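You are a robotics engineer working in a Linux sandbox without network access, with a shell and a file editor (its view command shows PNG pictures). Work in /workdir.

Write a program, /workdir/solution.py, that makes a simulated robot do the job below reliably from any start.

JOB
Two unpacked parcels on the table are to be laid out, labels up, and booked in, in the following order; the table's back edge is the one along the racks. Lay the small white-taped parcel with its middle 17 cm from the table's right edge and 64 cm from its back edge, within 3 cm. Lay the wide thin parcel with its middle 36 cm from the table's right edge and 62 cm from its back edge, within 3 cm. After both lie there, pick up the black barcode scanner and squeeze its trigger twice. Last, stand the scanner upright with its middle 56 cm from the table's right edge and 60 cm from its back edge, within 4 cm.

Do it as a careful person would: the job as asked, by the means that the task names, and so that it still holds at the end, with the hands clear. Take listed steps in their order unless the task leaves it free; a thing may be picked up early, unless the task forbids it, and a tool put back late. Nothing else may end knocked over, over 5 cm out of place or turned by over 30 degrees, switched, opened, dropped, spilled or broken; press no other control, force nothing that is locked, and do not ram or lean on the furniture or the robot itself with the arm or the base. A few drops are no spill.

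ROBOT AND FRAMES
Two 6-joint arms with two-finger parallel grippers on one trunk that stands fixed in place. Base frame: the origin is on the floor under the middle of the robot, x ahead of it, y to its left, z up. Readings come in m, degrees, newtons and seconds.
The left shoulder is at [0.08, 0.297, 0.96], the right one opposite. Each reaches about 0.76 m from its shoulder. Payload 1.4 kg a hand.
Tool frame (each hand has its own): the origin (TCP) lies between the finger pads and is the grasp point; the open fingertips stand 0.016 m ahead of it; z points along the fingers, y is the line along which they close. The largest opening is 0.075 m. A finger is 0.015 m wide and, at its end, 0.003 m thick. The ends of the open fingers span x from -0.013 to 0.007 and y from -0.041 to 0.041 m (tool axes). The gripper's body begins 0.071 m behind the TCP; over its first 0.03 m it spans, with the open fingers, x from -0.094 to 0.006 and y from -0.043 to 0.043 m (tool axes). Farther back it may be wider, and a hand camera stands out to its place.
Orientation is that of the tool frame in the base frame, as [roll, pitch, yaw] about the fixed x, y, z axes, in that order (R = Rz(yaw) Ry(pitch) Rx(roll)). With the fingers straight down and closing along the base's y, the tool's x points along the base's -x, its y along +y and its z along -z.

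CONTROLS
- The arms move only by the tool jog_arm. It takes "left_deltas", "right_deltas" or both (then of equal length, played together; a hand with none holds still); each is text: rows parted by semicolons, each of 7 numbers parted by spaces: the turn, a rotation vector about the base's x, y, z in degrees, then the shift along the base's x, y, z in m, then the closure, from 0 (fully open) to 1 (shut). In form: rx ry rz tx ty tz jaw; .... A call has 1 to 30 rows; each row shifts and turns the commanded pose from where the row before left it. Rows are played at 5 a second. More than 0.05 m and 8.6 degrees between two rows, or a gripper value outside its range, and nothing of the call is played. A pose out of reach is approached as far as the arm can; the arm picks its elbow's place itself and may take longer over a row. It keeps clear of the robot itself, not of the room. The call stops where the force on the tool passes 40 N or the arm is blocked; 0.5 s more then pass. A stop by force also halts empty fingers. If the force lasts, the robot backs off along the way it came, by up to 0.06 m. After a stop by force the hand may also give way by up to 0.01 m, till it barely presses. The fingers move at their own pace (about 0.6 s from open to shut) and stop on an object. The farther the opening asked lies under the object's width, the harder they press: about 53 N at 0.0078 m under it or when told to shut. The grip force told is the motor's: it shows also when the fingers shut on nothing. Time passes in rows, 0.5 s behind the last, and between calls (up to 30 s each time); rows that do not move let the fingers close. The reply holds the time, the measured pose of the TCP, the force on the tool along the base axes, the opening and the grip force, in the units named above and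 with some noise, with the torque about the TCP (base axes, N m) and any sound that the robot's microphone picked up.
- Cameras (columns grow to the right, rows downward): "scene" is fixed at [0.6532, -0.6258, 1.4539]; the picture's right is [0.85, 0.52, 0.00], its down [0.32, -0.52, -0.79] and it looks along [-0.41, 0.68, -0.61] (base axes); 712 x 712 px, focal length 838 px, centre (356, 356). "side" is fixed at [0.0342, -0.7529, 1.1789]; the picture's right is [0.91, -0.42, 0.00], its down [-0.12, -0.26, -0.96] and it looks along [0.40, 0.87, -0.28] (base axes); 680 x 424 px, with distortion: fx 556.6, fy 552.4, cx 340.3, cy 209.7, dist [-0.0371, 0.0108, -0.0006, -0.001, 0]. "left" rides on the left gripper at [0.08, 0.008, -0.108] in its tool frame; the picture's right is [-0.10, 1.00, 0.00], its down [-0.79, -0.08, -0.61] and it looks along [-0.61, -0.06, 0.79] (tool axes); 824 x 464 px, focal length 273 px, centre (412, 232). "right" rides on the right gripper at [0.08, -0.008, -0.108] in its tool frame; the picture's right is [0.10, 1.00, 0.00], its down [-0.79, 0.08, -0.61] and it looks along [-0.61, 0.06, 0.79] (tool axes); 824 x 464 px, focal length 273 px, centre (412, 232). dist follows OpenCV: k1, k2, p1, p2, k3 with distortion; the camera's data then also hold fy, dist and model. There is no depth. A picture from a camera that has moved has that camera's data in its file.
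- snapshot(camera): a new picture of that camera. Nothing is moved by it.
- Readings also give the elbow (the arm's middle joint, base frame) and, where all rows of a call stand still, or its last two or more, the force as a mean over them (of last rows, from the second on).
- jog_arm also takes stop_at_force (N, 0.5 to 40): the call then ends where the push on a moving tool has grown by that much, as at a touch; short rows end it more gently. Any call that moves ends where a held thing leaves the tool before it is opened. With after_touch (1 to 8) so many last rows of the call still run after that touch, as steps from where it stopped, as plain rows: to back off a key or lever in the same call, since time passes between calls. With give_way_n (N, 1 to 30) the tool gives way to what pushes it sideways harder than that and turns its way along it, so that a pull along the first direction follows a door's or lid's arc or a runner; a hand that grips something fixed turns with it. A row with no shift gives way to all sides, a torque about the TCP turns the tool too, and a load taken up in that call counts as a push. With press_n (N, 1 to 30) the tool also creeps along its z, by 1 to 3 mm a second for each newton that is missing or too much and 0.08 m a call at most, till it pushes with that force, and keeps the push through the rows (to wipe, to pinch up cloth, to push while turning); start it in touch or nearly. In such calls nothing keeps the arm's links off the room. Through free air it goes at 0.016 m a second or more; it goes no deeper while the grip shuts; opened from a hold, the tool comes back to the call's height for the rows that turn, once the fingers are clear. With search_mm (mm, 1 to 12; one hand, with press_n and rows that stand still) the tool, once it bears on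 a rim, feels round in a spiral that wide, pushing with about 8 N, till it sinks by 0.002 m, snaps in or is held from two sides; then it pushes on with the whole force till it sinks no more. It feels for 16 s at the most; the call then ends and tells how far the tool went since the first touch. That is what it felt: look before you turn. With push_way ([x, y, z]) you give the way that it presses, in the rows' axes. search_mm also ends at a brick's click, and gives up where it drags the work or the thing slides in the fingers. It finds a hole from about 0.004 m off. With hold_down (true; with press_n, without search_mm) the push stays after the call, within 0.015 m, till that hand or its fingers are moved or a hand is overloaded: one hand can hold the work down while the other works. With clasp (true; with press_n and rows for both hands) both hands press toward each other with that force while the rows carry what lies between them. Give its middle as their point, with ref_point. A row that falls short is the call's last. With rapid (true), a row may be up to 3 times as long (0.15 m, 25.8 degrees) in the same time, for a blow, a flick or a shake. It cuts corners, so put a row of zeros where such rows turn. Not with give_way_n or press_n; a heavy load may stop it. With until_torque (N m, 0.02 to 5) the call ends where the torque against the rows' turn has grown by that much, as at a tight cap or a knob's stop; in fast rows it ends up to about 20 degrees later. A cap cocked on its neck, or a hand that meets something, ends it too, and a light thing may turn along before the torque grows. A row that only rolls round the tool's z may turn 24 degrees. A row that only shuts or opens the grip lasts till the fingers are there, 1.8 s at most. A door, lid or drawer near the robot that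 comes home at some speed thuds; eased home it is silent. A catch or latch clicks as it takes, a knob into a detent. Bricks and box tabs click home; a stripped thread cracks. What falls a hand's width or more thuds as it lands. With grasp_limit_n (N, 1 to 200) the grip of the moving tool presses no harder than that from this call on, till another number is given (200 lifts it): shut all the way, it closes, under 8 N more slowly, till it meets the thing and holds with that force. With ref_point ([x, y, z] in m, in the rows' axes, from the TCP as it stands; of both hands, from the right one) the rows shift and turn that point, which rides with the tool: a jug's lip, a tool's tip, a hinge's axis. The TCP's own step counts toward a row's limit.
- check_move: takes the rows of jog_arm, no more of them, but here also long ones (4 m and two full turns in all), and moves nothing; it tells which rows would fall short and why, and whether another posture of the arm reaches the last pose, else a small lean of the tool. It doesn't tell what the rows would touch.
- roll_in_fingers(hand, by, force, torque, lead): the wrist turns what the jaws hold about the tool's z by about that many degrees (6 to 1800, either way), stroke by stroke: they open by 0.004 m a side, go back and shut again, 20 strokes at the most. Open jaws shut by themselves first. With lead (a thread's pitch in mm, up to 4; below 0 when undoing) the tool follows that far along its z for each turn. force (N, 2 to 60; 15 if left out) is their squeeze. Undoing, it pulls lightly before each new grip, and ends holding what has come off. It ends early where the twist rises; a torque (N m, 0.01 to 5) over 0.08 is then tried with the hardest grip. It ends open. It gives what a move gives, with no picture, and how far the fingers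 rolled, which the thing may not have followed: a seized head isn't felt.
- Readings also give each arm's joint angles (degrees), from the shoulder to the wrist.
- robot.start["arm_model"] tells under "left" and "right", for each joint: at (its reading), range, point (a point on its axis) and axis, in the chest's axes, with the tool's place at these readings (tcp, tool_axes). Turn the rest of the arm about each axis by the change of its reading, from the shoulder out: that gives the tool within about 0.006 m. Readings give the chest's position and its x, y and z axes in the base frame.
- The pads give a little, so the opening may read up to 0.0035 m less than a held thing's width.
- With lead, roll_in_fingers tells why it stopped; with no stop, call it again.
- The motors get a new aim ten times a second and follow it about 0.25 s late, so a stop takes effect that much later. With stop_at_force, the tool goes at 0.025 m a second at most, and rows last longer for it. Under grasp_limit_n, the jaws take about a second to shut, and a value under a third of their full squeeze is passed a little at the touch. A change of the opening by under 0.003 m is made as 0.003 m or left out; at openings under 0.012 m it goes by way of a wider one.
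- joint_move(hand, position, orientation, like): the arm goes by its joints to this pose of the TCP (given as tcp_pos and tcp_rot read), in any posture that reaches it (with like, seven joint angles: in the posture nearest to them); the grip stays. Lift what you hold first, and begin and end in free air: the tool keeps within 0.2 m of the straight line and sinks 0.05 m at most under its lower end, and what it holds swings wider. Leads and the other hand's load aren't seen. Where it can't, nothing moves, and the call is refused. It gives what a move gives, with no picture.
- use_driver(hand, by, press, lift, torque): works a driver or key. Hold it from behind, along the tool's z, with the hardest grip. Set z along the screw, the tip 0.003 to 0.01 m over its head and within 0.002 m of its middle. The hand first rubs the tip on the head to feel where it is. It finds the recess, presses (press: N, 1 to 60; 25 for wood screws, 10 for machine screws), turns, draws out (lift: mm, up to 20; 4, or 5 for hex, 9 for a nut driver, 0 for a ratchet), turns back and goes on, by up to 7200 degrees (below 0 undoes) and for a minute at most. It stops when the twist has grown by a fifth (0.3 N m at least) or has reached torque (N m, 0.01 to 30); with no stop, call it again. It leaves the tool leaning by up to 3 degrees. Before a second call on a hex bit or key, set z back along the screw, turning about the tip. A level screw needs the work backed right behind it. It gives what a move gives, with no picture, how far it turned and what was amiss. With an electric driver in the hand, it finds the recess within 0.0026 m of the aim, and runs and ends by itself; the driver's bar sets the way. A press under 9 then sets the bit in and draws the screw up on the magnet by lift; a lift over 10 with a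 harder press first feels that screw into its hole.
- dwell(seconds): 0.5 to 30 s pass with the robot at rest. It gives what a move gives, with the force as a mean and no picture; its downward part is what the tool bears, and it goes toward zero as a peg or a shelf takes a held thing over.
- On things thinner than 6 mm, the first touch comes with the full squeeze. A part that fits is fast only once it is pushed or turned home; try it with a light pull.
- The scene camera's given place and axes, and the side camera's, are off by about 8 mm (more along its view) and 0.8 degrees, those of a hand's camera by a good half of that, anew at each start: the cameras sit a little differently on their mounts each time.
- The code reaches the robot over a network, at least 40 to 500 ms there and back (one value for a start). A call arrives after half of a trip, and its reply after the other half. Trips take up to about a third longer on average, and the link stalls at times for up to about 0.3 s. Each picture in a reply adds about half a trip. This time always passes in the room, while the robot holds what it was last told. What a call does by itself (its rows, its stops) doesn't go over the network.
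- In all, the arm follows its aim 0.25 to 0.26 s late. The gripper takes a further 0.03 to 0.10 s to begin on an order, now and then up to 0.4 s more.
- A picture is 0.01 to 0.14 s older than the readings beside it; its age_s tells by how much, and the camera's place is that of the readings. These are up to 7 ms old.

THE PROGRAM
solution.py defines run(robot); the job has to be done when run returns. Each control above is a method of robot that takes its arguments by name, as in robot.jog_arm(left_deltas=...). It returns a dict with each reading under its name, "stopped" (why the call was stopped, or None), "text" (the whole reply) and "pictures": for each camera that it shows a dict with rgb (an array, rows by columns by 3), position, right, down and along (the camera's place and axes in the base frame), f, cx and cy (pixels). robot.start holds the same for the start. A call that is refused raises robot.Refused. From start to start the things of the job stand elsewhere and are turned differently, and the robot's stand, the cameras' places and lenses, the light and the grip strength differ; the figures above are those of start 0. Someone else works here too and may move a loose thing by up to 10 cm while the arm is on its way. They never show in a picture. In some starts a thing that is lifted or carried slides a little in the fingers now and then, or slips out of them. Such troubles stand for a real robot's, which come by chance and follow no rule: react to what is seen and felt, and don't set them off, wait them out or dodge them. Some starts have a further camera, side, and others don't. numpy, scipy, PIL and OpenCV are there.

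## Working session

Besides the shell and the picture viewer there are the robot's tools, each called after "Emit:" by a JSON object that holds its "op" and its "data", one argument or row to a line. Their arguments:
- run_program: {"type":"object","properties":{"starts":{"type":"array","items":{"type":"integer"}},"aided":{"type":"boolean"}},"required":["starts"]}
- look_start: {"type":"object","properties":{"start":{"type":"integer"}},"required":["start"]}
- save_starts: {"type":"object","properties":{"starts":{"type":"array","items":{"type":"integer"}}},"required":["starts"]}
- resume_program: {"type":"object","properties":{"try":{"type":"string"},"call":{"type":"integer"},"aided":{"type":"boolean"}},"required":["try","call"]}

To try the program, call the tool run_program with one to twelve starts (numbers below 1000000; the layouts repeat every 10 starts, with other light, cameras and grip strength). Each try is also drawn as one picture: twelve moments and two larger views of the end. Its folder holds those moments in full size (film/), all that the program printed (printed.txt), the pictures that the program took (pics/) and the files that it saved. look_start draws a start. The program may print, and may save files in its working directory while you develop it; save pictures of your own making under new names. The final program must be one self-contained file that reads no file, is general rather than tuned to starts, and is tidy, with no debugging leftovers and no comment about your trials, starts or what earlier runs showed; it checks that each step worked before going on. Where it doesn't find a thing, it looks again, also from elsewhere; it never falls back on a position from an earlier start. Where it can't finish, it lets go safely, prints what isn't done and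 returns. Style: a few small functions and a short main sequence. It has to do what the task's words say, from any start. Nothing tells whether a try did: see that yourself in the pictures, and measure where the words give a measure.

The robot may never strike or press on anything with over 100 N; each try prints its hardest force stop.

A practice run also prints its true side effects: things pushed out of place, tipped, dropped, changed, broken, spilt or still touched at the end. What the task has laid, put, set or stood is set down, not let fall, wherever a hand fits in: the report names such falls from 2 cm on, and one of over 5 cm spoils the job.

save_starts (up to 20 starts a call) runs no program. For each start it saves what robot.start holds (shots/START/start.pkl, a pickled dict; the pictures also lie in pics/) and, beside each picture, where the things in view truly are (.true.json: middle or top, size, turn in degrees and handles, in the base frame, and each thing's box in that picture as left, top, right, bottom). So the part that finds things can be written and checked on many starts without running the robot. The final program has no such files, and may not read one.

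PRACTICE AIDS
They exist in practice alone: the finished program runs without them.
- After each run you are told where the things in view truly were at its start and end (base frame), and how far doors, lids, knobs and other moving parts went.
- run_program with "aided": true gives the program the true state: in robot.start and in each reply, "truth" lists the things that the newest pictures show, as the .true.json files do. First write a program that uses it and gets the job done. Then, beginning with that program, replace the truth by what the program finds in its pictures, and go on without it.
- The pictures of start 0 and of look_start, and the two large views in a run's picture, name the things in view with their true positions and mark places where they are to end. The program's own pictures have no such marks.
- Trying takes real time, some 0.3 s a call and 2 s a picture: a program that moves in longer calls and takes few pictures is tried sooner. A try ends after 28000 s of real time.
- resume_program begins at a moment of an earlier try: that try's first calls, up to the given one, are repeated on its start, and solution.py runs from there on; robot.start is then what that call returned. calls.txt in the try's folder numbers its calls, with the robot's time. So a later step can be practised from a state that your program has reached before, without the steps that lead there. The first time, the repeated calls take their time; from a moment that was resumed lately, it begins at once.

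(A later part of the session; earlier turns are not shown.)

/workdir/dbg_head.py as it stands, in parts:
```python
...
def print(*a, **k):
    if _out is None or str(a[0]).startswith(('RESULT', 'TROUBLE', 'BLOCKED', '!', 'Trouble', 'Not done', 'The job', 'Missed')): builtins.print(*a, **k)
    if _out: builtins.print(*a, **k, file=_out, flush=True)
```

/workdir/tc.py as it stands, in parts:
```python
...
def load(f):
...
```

```bash
cd /workdir && grep -n "^def \|^class \|    def " solution.py; sed -n '/^def is_at/,/^def prepare/p' solution.py; sed -n '/^def slide/,/^def pick_up/p' solution.py | head -120
```

```text
20:class Trouble(Exception):
26:def turn(vector):
30:def turn_vector(matrix):
34:def heading(vector):
38:def length(vector):
42:def frame(position=(0, 0, 0), axes=np.eye(3)):
48:def inverse(pose):
52:def apply(pose, points):
56:def moved(pose, shift, spin=(0, 0, 0)):
61:def between(start, goal):
66:def backed(pose, distance):
70:def tool_pose(position, azimuth, tilt, roll=0):
76:def box(low, high):
80:def filled(corners, steps=4):
87:def eased(steps):
100:class Thing:
106:    def __init__(self, name, colour, parts, labels=(), spacing=0.004, falls=()):
117:    def place(self):
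121:    def rest(self):
125:    def upright(self):
129:    def landing(self):
134:    def labels_facing(self, pose, eye):
138:    def distance(self, points):
145:def make_table():
149:def make_parcel(name, size, label, white_tape=0):
155:def make_scanner():
189:def both_sides(shape, opening):
193:def chain(base, q):
201:def joint_angles(base, pose):
217:class Arm:
224:    def __init__(self, robot, side):
233:    def read(self, reply):
243:    def update(self, model, error):
249:    def pose(self):
253:    def pose(self, pose):
257:    def parked(self):
260:    def links(self, q):
263:    def slopes(self, q):
269:    def learn(self):
277:    def solve(self, pose):
283:    def margin(self, *poses):
286:    def parts(self, q, opening):
292:    def points(self, q):
299:    def follow(self, path, forces=None):
313:    def play(self, rows, **options):
326:    def line(self, goal, step):
335:    def move(self, goal, step=0.02, within=0.003):
348:    def grip(self, opening, rows=5, **options):
359:def camera_pose(picture):
364:class Pinhole:
365:    def __init__(self, pose, focal, size, centre):
369:    def matrix(self):
372:    def pixels(self, local):
375:    def cover(self, parts, pose=np.eye(4), rim=0):
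385:    def toward(self, point, radius, grain):
392:class FixedCamera:
395:    def __init__(self, picture):
399:class View(Pinhole):
402:    def __init__(self, picture, carrier, arms=()):
411:    def pose(self):
414:    def sample(self, image, pixels):
417:    def at(self, image, points):
420:    def standout(self, colour):
425:    def mask(self, thing, hiding):
433:    def match(self, mask, thing, poses, shifts, grain):
451:    def align(self, seen, true):
457:    def cloth_edge(self, lines, inward, hiding):
466:    def outline(self, thing):
485:    def edges(self, thing, hiding, reach):
514:def locate(views, thing, spots, turns, reach, hiding, grain=0.004):
533:def search(views, thing, spots, hiding):
540:def locate_table(views, hiding):
558:def leeway(shift, degrees, level=False):
563:def fit(views, things, hiding, free, reaches=FINE):
595:class Bench:
598:    def __init__(self, robot):
609:    def things(self):
612:    def view(self, carrier, masked=True):
616:    def calibrate(self, arm):
623:    def line_up(self, views):
636:    def survey(self):
654:    def recognise(self, views):
675:    def best_fit(self, views, thing, starts, freedom):
684:    def refine(self, views, things, reaches=FINE):
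690:    def trace(self, views, thing, expected):
707:    def look(self, *arms):
721:    def confirm(self, thing, arms):
725:    def sight(self, thing, arm):
737:    def approach(self, arm, thing, hold, distances):
750:    def room(self, arm, q, ignore=()):
761:    def choose(self, choices, ignore=(), least=0.01):
773:    def spot(self, from_right, from_back):
776:    def travel(self, arm, goal):
792:    def park(self, arm):
795:    def take(self, arm, opening=None):
810:def next_leg(bench, thing, goal):
815:    def gap(shift):
818:    def free(first, last):
832:def bearing_points(parcel, way):
839:def strokes(bench, arms, points, shift, tilts, rolls):
848:def hover(pose):
852:def draw(arm, pose, shift, push):
867:def slide(bench, parcel, goal):
900:def head_grasp(tilt):
905:def handle_grasp(rest, tilt, aside=0, skew=0):
911:def picking(bench, hold):
917:def stances(bench, goal, rest, *holds):
925:def grasps(bench, goal):
932:def rescues(bench, tilts):
938:def pinches(bench, pose, rolls):
946:def meetings(bench, hold, goal):
957:def swing_round(bench):
978:def seize(bench, pose, widths):
994:def raise_up(bench):
1011:def pick_up(bench, goal):
1025:def let_go(arm):
1031:def check_hold(bench):
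1040:def squeeze(bench, goal):
1064:def pinch(arm):
1076:def put(bench, goal, rest=STANDING, *later_holds):
1088:def set_down(bench, arm):
1104:def is_at(bench, thing, place, within=0.018):
1108:def open_steps(bench):
1116:def prepare(bench):
1123:def work(bench):
1137:def withdraw(bench):
1150:def attempt(step, bench, *arguments):
1160:def run(robot):
def is_at(bench, thing, place, within=0.018):
    return thing.pose is not None and thing.upright and length((bench.spot(*place) - thing.place)[:2]) < within


def open_steps(bench):
    done = {"lay the small parcel": is_at(bench, bench.small, SMALL_PLACE),
            "lay the wide parcel": is_at(bench, bench.wide, WIDE_PLACE),
            "squeeze the trigger twice": bench.squeezes == 2,
            "stand the scanner on its place": is_at(bench, bench.scanner, SCANNER_PLACE, 0.028)}
    return [step for step in done if not done[step]]


def prepare(bench):
def slide(bench, parcel, goal):
    """Slide a parcel to the goal stroke by stroke, looking before and after each."""
    slack = 0.005
    for _ in range(12):
        if length((goal - parcel.place)[:2]) < 0.013:
            return
        before, leg = parcel.place, next_leg(bench, parcel, goal)
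        way = leg / length(leg)
        shift = way * min(1.03 * length(leg) + slack, 0.16)
        choices = strokes(bench, bench.arms, bearing_points(parcel, way), shift, (22, 30, 38), (0, -45, 45, -90, 90))
        arm, pose = bench.choose(choices, ignore=[parcel])
        if arm is None:
            raise Trouble(f"no hand can get at the {parcel.name}")
        hold = inverse(parcel.pose) @ pose
        bench.take(arm, opening=0)
        bench.travel(arm, hover(pose))
        if bench.approach(arm, parcel, hold, [0.018, 0.01]):
            draw(arm, parcel.pose @ hold, shift, 8)
            arm.move(hover(moved(pose, shift)), within=0.01)
            parcel.pose = moved(parcel.pose, 0.95 * shift)
            bench.sight(parcel, arm)
            slack = slack + 0.008 if length(parcel.place - before) < 0.3 * length(shift) else 0.005
    raise Trouble(f"the {parcel.name} does not come to its place")


# ---------------------------------------------------------------- the scanner

HEEL, TRIGGER, HEAD = np.array([[-0.046, 0, 0.003], [0.013, 0, 0.121], [0.02, 0, 0.162]])
ON_HANDLE, ON_TRIGGER, ON_HEAD = (0.026, 0.042), (0.043, 0.063), (0.058, 0.072)  # openings of the shut fingers
STANDING, LIFT = np.eye(4), 0.06
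CLEAR_PLACE = 0.71, 0.66


def head_grasp(tilt):
    """A hand's pose on the head, in the scanner's frame: from behind, or from in front if the tilt is below 0."""
    return tool_pose(HEAD, 180 * (tilt < 0), abs(tilt))


def handle_grasp(rest, tilt, aside=0, skew=0):
    """A hand's pose on the handle of the lying scanner, clear of the trigger; tilts under 90 can stand it up."""
    height = 0.09 if 60 < tilt < 90 else 0.073
    return tool_pose(height * UP, np.degrees(heading(-rest[2])) + aside, tilt, 180 * (tilt < 90) + skew)


def picking(bench, hold):
    """The left hand's poses at, before and after a grasp of the scanner."""
    pose = bench.scanner.pose @ hold
    return [(bench.left, each) for each in (pose, backed(pose, 0.09), moved(pose, LIFT * UP))]


def stances(bench, goal, rest, *holds):
    """The ways in which the left hand might bring the scanner over the goal, so that later holds are in reach too."""
    for yaw in np.radians(range(0, 360, 10)):
        hands = [frame(goal + 0.03 * UP, turn(UP * yaw)) @ rest @ hold for hold in holds]
        margin = bench.left.margin(*hands)
        yield min(margin, 10) + 0.1 * margin, [(bench.left, backed(hands[0], way)) for way in (0, 0.05)]


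def grasps(bench, goal):
    """The ways in which the left hand might take the head so that it can also put the scanner down."""
    for tilt in (-54, -46, -38, -30, 30, 38, 46, 54):
        _, putting = max(stances(bench, goal, STANDING, head_grasp(tilt)), key=lambda choice: choice[0])
        yield -0.1 * abs(abs(tilt) - 40), picking(bench, head_grasp(tilt)) + putting


def rescues(bench, tilts):
    """The ways in which the left hand might take the fallen scanner by the handle."""
    for tilt, aside, skew in itertools.product(tilts, (0, -15, 15, -30, 30), (0, -12, 12)):
        yield -0.2 * abs(aside) - 0.5 * abs(skew), picking(bench, handle_grasp(bench.scanner.rest, tilt, aside, skew))


def pinches(bench, pose, rolls):
    """The ways in which the right hand, upside down, might take trigger and handle between its fingers."""
    side = np.sign(pose[:3, 1] @ LEFT)
    for tilt, roll in itertools.product((74, 80, 86), rolls):
        hand = pose @ tool_pose(TRIGGER + 0.004 * side * LEFT, 90 * side, tilt, roll)
        yield -0.2 * np.hypot(tilt - 80, roll - 180), [(bench.right, hand), (bench.right, backed(hand, 0.09))]


def meetings(bench, hold, goal):
    """The ways in which the left hand might hold the scanner out to the right one, low over the table."""
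    facing = turn(UP * np.pi * (hold[0, 2] < 0))
    options = (-0.14, -0.11, -0.08), (-0.04, -0.01), range(6, 39, 8), (8, 16), (0, 10, 20)
    for x, y, yaw, lean, pitch in itertools.product(*options):
        axes = Rotation.from_euler("yxz", [-pitch, -lean, yaw], degrees=True).as_matrix() @ facing
        pose = frame(goal + [x, y, LIFT + TRIGGER[2]], axes) @ frame(-TRIGGER)
        for merit, stages in pinches(bench, pose, [180]):
            yield merit + 20 * x - 0.1 * np.hypot(lean, pitch), [(bench.left, pose @ hold), *stages]


def swing_round(bench):
    """Draw the scanner's heel sideways, which swings it round for the hand."""
    arm, scanner = bench.left, bench.scanner
    bench.take(arm, opening=0)
    heel, side = apply(scanner.pose, HEEL), scanner.pose[:3, 1]
    shift = 0.08 * side * np.sign(side @ (arm.base - heel))
    if apply(inverse(bench.table.pose), heel + shift)[0] + TABLE_HALF[0] < 0.06:
        shift = -shift
    choices = strokes(bench, [arm], [heel + 0.02 * UP], shift, (30, 38, 46), (-90, -70, 70, 90))
    _, pose = bench.choose(choices, least=0.007)
    if pose is None:
        raise Trouble("no hand can get at the scanner")
    hold = inverse(scanner.pose) @ pose
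    bench.travel(arm, backed(pose, 0.16))
    if bench.approach(arm, scanner, hold, [0.08, 0.03, 0]):
        draw(arm, moved(scanner.pose @ hold, -0.02 * UP), shift, 5)
        arm.move(backed(arm.pose, 0.11), within=0.01)
        scanner.pose = moved(scanner.pose, 0.7 * shift)
        bench.sight(scanner, arm)


def seize(bench, pose, widths):
    """Shut the left hand on the scanner at this pose and lift it; gives whether the fingers hold it."""
    arm, scanner = bench.left, bench.scanner
    hold = inverse(scanner.pose) @ pose
    bench.take(arm, OPENING)
    bench.travel(arm, backed(pose, 0.09))
    if bench.approach(arm, scanner, hold, [0.072, 0.06, 0.04, 0]):
        arm.grip(0, rows=8, grasp_limit_n=200)
        if widths[0] < arm.opening < widths[1]:
```

```bash
cd /workdir && cat > /tmp/shift.py <<'E'
import cv2, json, numpy as np, glob, os
d='runs/064_start95003/pics/'
cam=json.load(open(d+'338_scene.json'))
P,R,D,A=[np.array(cam[k],float) for k in('position','right','down','along')]
f,cx,cy=cam['f'],cam['cx'],cam['cy']
def top(n,z=0.794):
    im=cv2.imread(d+n+'_scene.png',0)
    xs=np.arange(0.571-0.13,0.571+0.13,0.0005); ys=np.arange(-0.051-0.13,-0.051+0.13,0.0005)
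    X,Y=np.meshgrid(xs,ys); V=np.stack([X,Y,np.full_like(X,z)],-1)-P
    return cv2.remap(im,(cx+f*(V@R)/(V@A)).astype('f4'),(cy+f*(V@D)/(V@A)).astype('f4'),cv2.INTER_LINEAR)
ref=top('338'); t=ref[260-70:260+70,260-90:260+90]
goal=np.array([0.774+.409-.62,0.22-.635+.36]); end=np.array([.571,-.051])
for n in '126 137 157 168 187 193 201 206 220 227 231 244 257 260 269 275 281 291 299 338'.split():
    r=cv2.matchTemplate(top(n),t,cv2.TM_CCOEFF_NORMED); _,m,_,(x,y)=cv2.minMaxLoc(r)
    s=np.array([x-170,y-190])*0.0005
    print(n,'match %.2f'%m,'shift mm',(s*1000).round(1),'off goal mm %.0f'%(1000*np.linalg.norm(end+s-goal)))
ims=[cv2.imread(d+n+'_scene.png') for n in '137 206 244 338'.split()]
cv2.imwrite('view/p95003.png',np.vstack([np.hstack(ims[:2]),np.hstack(ims[2:])]))
E
python3 /tmp/shift.py
```

```text
126 match 0.96 shift mm [13.   6.5] off goal mm 23
137 match 0.95 shift mm [13.   6.5] off goal mm 23
157 match 0.96 shift mm [13.   6.5] off goal mm 23
168 match 0.94 shift mm [13.   6.5] off goal mm 23
187 match 0.95 shift mm [13.   6.5] off goal mm 23
193 match 0.90 shift mm [13.   6.5] off goal mm 23
201 match 0.91 shift mm [13.   6.5] off goal mm 23
206 match 0.93 shift mm [13.   6.5] off goal mm 23
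220 match 0.95 shift mm [13.   6.5] off goal mm 23
227 match 0.96 shift mm [13.   6.5] off goal mm 23
231 match 0.95 shift mm [13.   6.5] off goal mm 23
244 match 0.96 shift mm [13.   6.5] off goal mm 23
257 match 0.64 shift mm [13.5  6.5] off goal mm 24
260 match 0.78 shift mm [13.   6.5] off goal mm 23
269 match 0.44 shift mm [-45.5  85.5] off goal mm 97
275 match 0.96 shift mm [13.   6.5] off goal mm 23
281 match 0.80 shift mm [13.   6.5] off goal mm 23
291 match 1.00 shift mm [0. 0.] off goal mm 9
299 match 0.99 shift mm [0. 0.] off goal mm 9
338 match 1.00 shift mm [0. 0.] off goal mm 9
```

```bash
cd /workdir && for d in runs/063_* runs/064_*; do echo "$d: $(cmp -s $d/solution.py solution.py && echo same) calls=$(wc -l < $d/calls.txt) | $(tr '\n' ' ' < $d/printed.txt)"; done; python3 - <<'E'
import cv2,glob,numpy as np
ims=[]
for d in sorted(glob.glob('runs/064_*')):
    im=cv2.resize(cv2.imread(sorted(glob.glob(d+'/pics/*_scene.png'))[-1]),(400,400))
    cv2.putText(im,d[-5:],(5,22),0,0.7,(0,255,255),2); ims.append(im)
cv2.imwrite('view/ends064.png',np.vstack([np.hstack(ims[i:i+4]) for i in (0,4,8)]))
E
```

```text
runs/063_start90120: same calls=194 | Squeezed the trigger. Squeezed the trigger. The job is done. 
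runs/063_start90121: same calls=188 | Squeezed the trigger. Squeezed the trigger. The job is done. 
runs/063_start90122: same calls=184 | Squeezed the trigger. Squeezed the trigger. The job is done. 
runs/063_start90123: same calls=179 | Squeezed the trigger. Squeezed the trigger. The job is done. 
runs/063_start90124: same calls=227 | Squeezed the trigger. Squeezed the trigger. The job is done. 
runs/063_start90125: same calls=195 | Squeezed the trigger. Squeezed the trigger. The job is done. 
runs/063_start90126: same calls=159 | Squeezed the trigger. Squeezed the trigger. The job is done. 
runs/063_start90127: same calls=192 | Squeezed the trigger. Squeezed the trigger. The job is done. 
runs/063_start90128: same calls=181 | Squeezed the trigger. Squeezed the trigger. The job is done. 
runs/063_start90129: same calls=190 | Squeezed the trigger. Squeezed the trigger. The job is done. 
runs/063_start90132: same calls=185 | Squeezed the trigger. Squeezed the trigger. The job is done. 
runs/063_start90135: same calls=277 | Trouble: the scanner has slid in the fingers Squeezed the trigger. Squeezed the trigger. The job is done. 
runs/064_start95000: same calls=192 | Squeezed the trigger. Squeezed the trigger. The job is done. 
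runs/064_start95001: same calls=152 | Squeezed the trigger. Squeezed the trigger. The job is done. 
runs/064_start95002: same calls=191 | Squeezed the trigger. Squeezed the trigger. The job is done. 
runs/064_start95003: same calls=324 | Squeezed the trigger. Squeezed the trigger. The job is done. 
runs/064_start95004: same calls=173 | Squeezed the trigger. Squeezed the trigger. The job is done. 
runs/064_start95005: same calls=177 | Squeezed the trigger. Squeezed the trigger. The job is done. 
runs/064_start95006: same calls=162 | Squeezed the trigger. Squeezed the trigger. The job is done. 
runs/064_start95007: same calls=216 | Squeezed the trigger. Squeezed the trigger. The job is done. 
runs/064_start95008: same calls=187 | Squeezed the trigger. Squeezed the trigger. The job is done. 
runs/064_start95009: same calls=197 | Squeezed the trigger. Squeezed the trigger. The job is done. 
runs/064_start95013: same calls=207 | Squeezed the trigger. Squeezed the trigger. The job is done. 
runs/064_start95017: same calls=177 | Squeezed the trigger. Squeezed the trigger. The job is done. 
```

View /workdir/view/ends064.png

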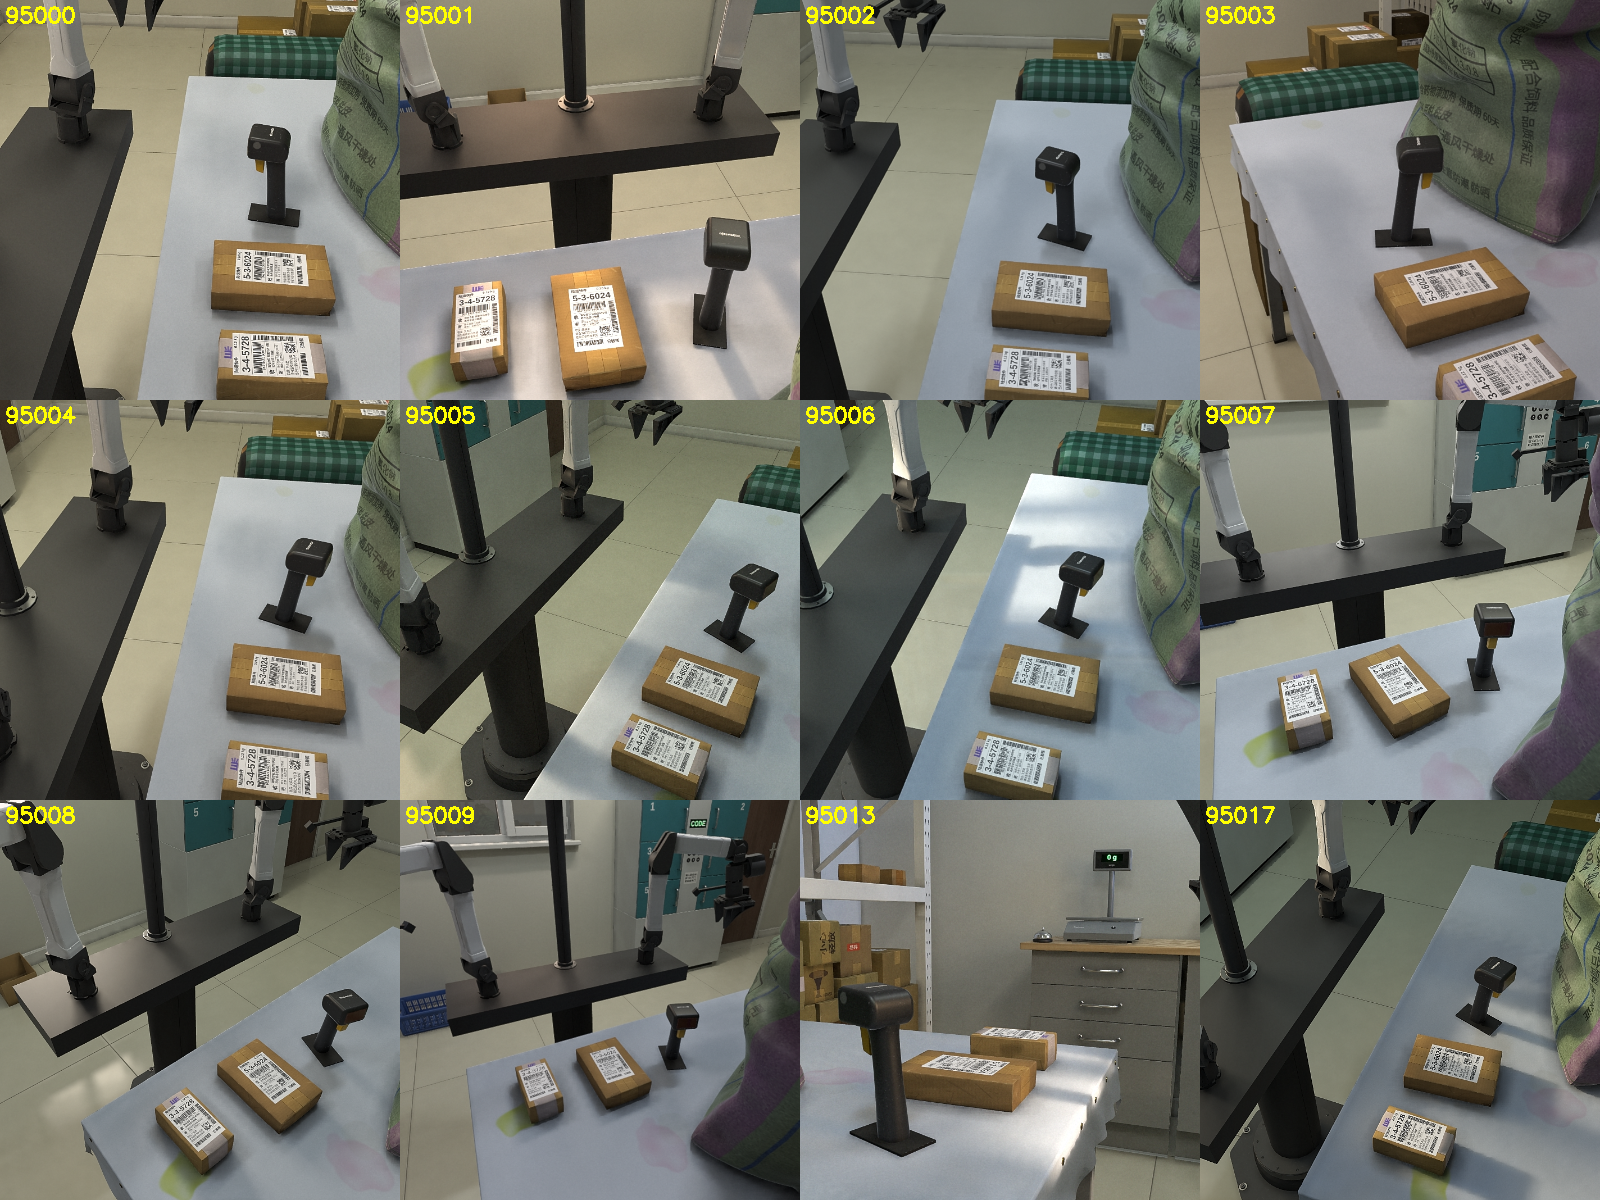

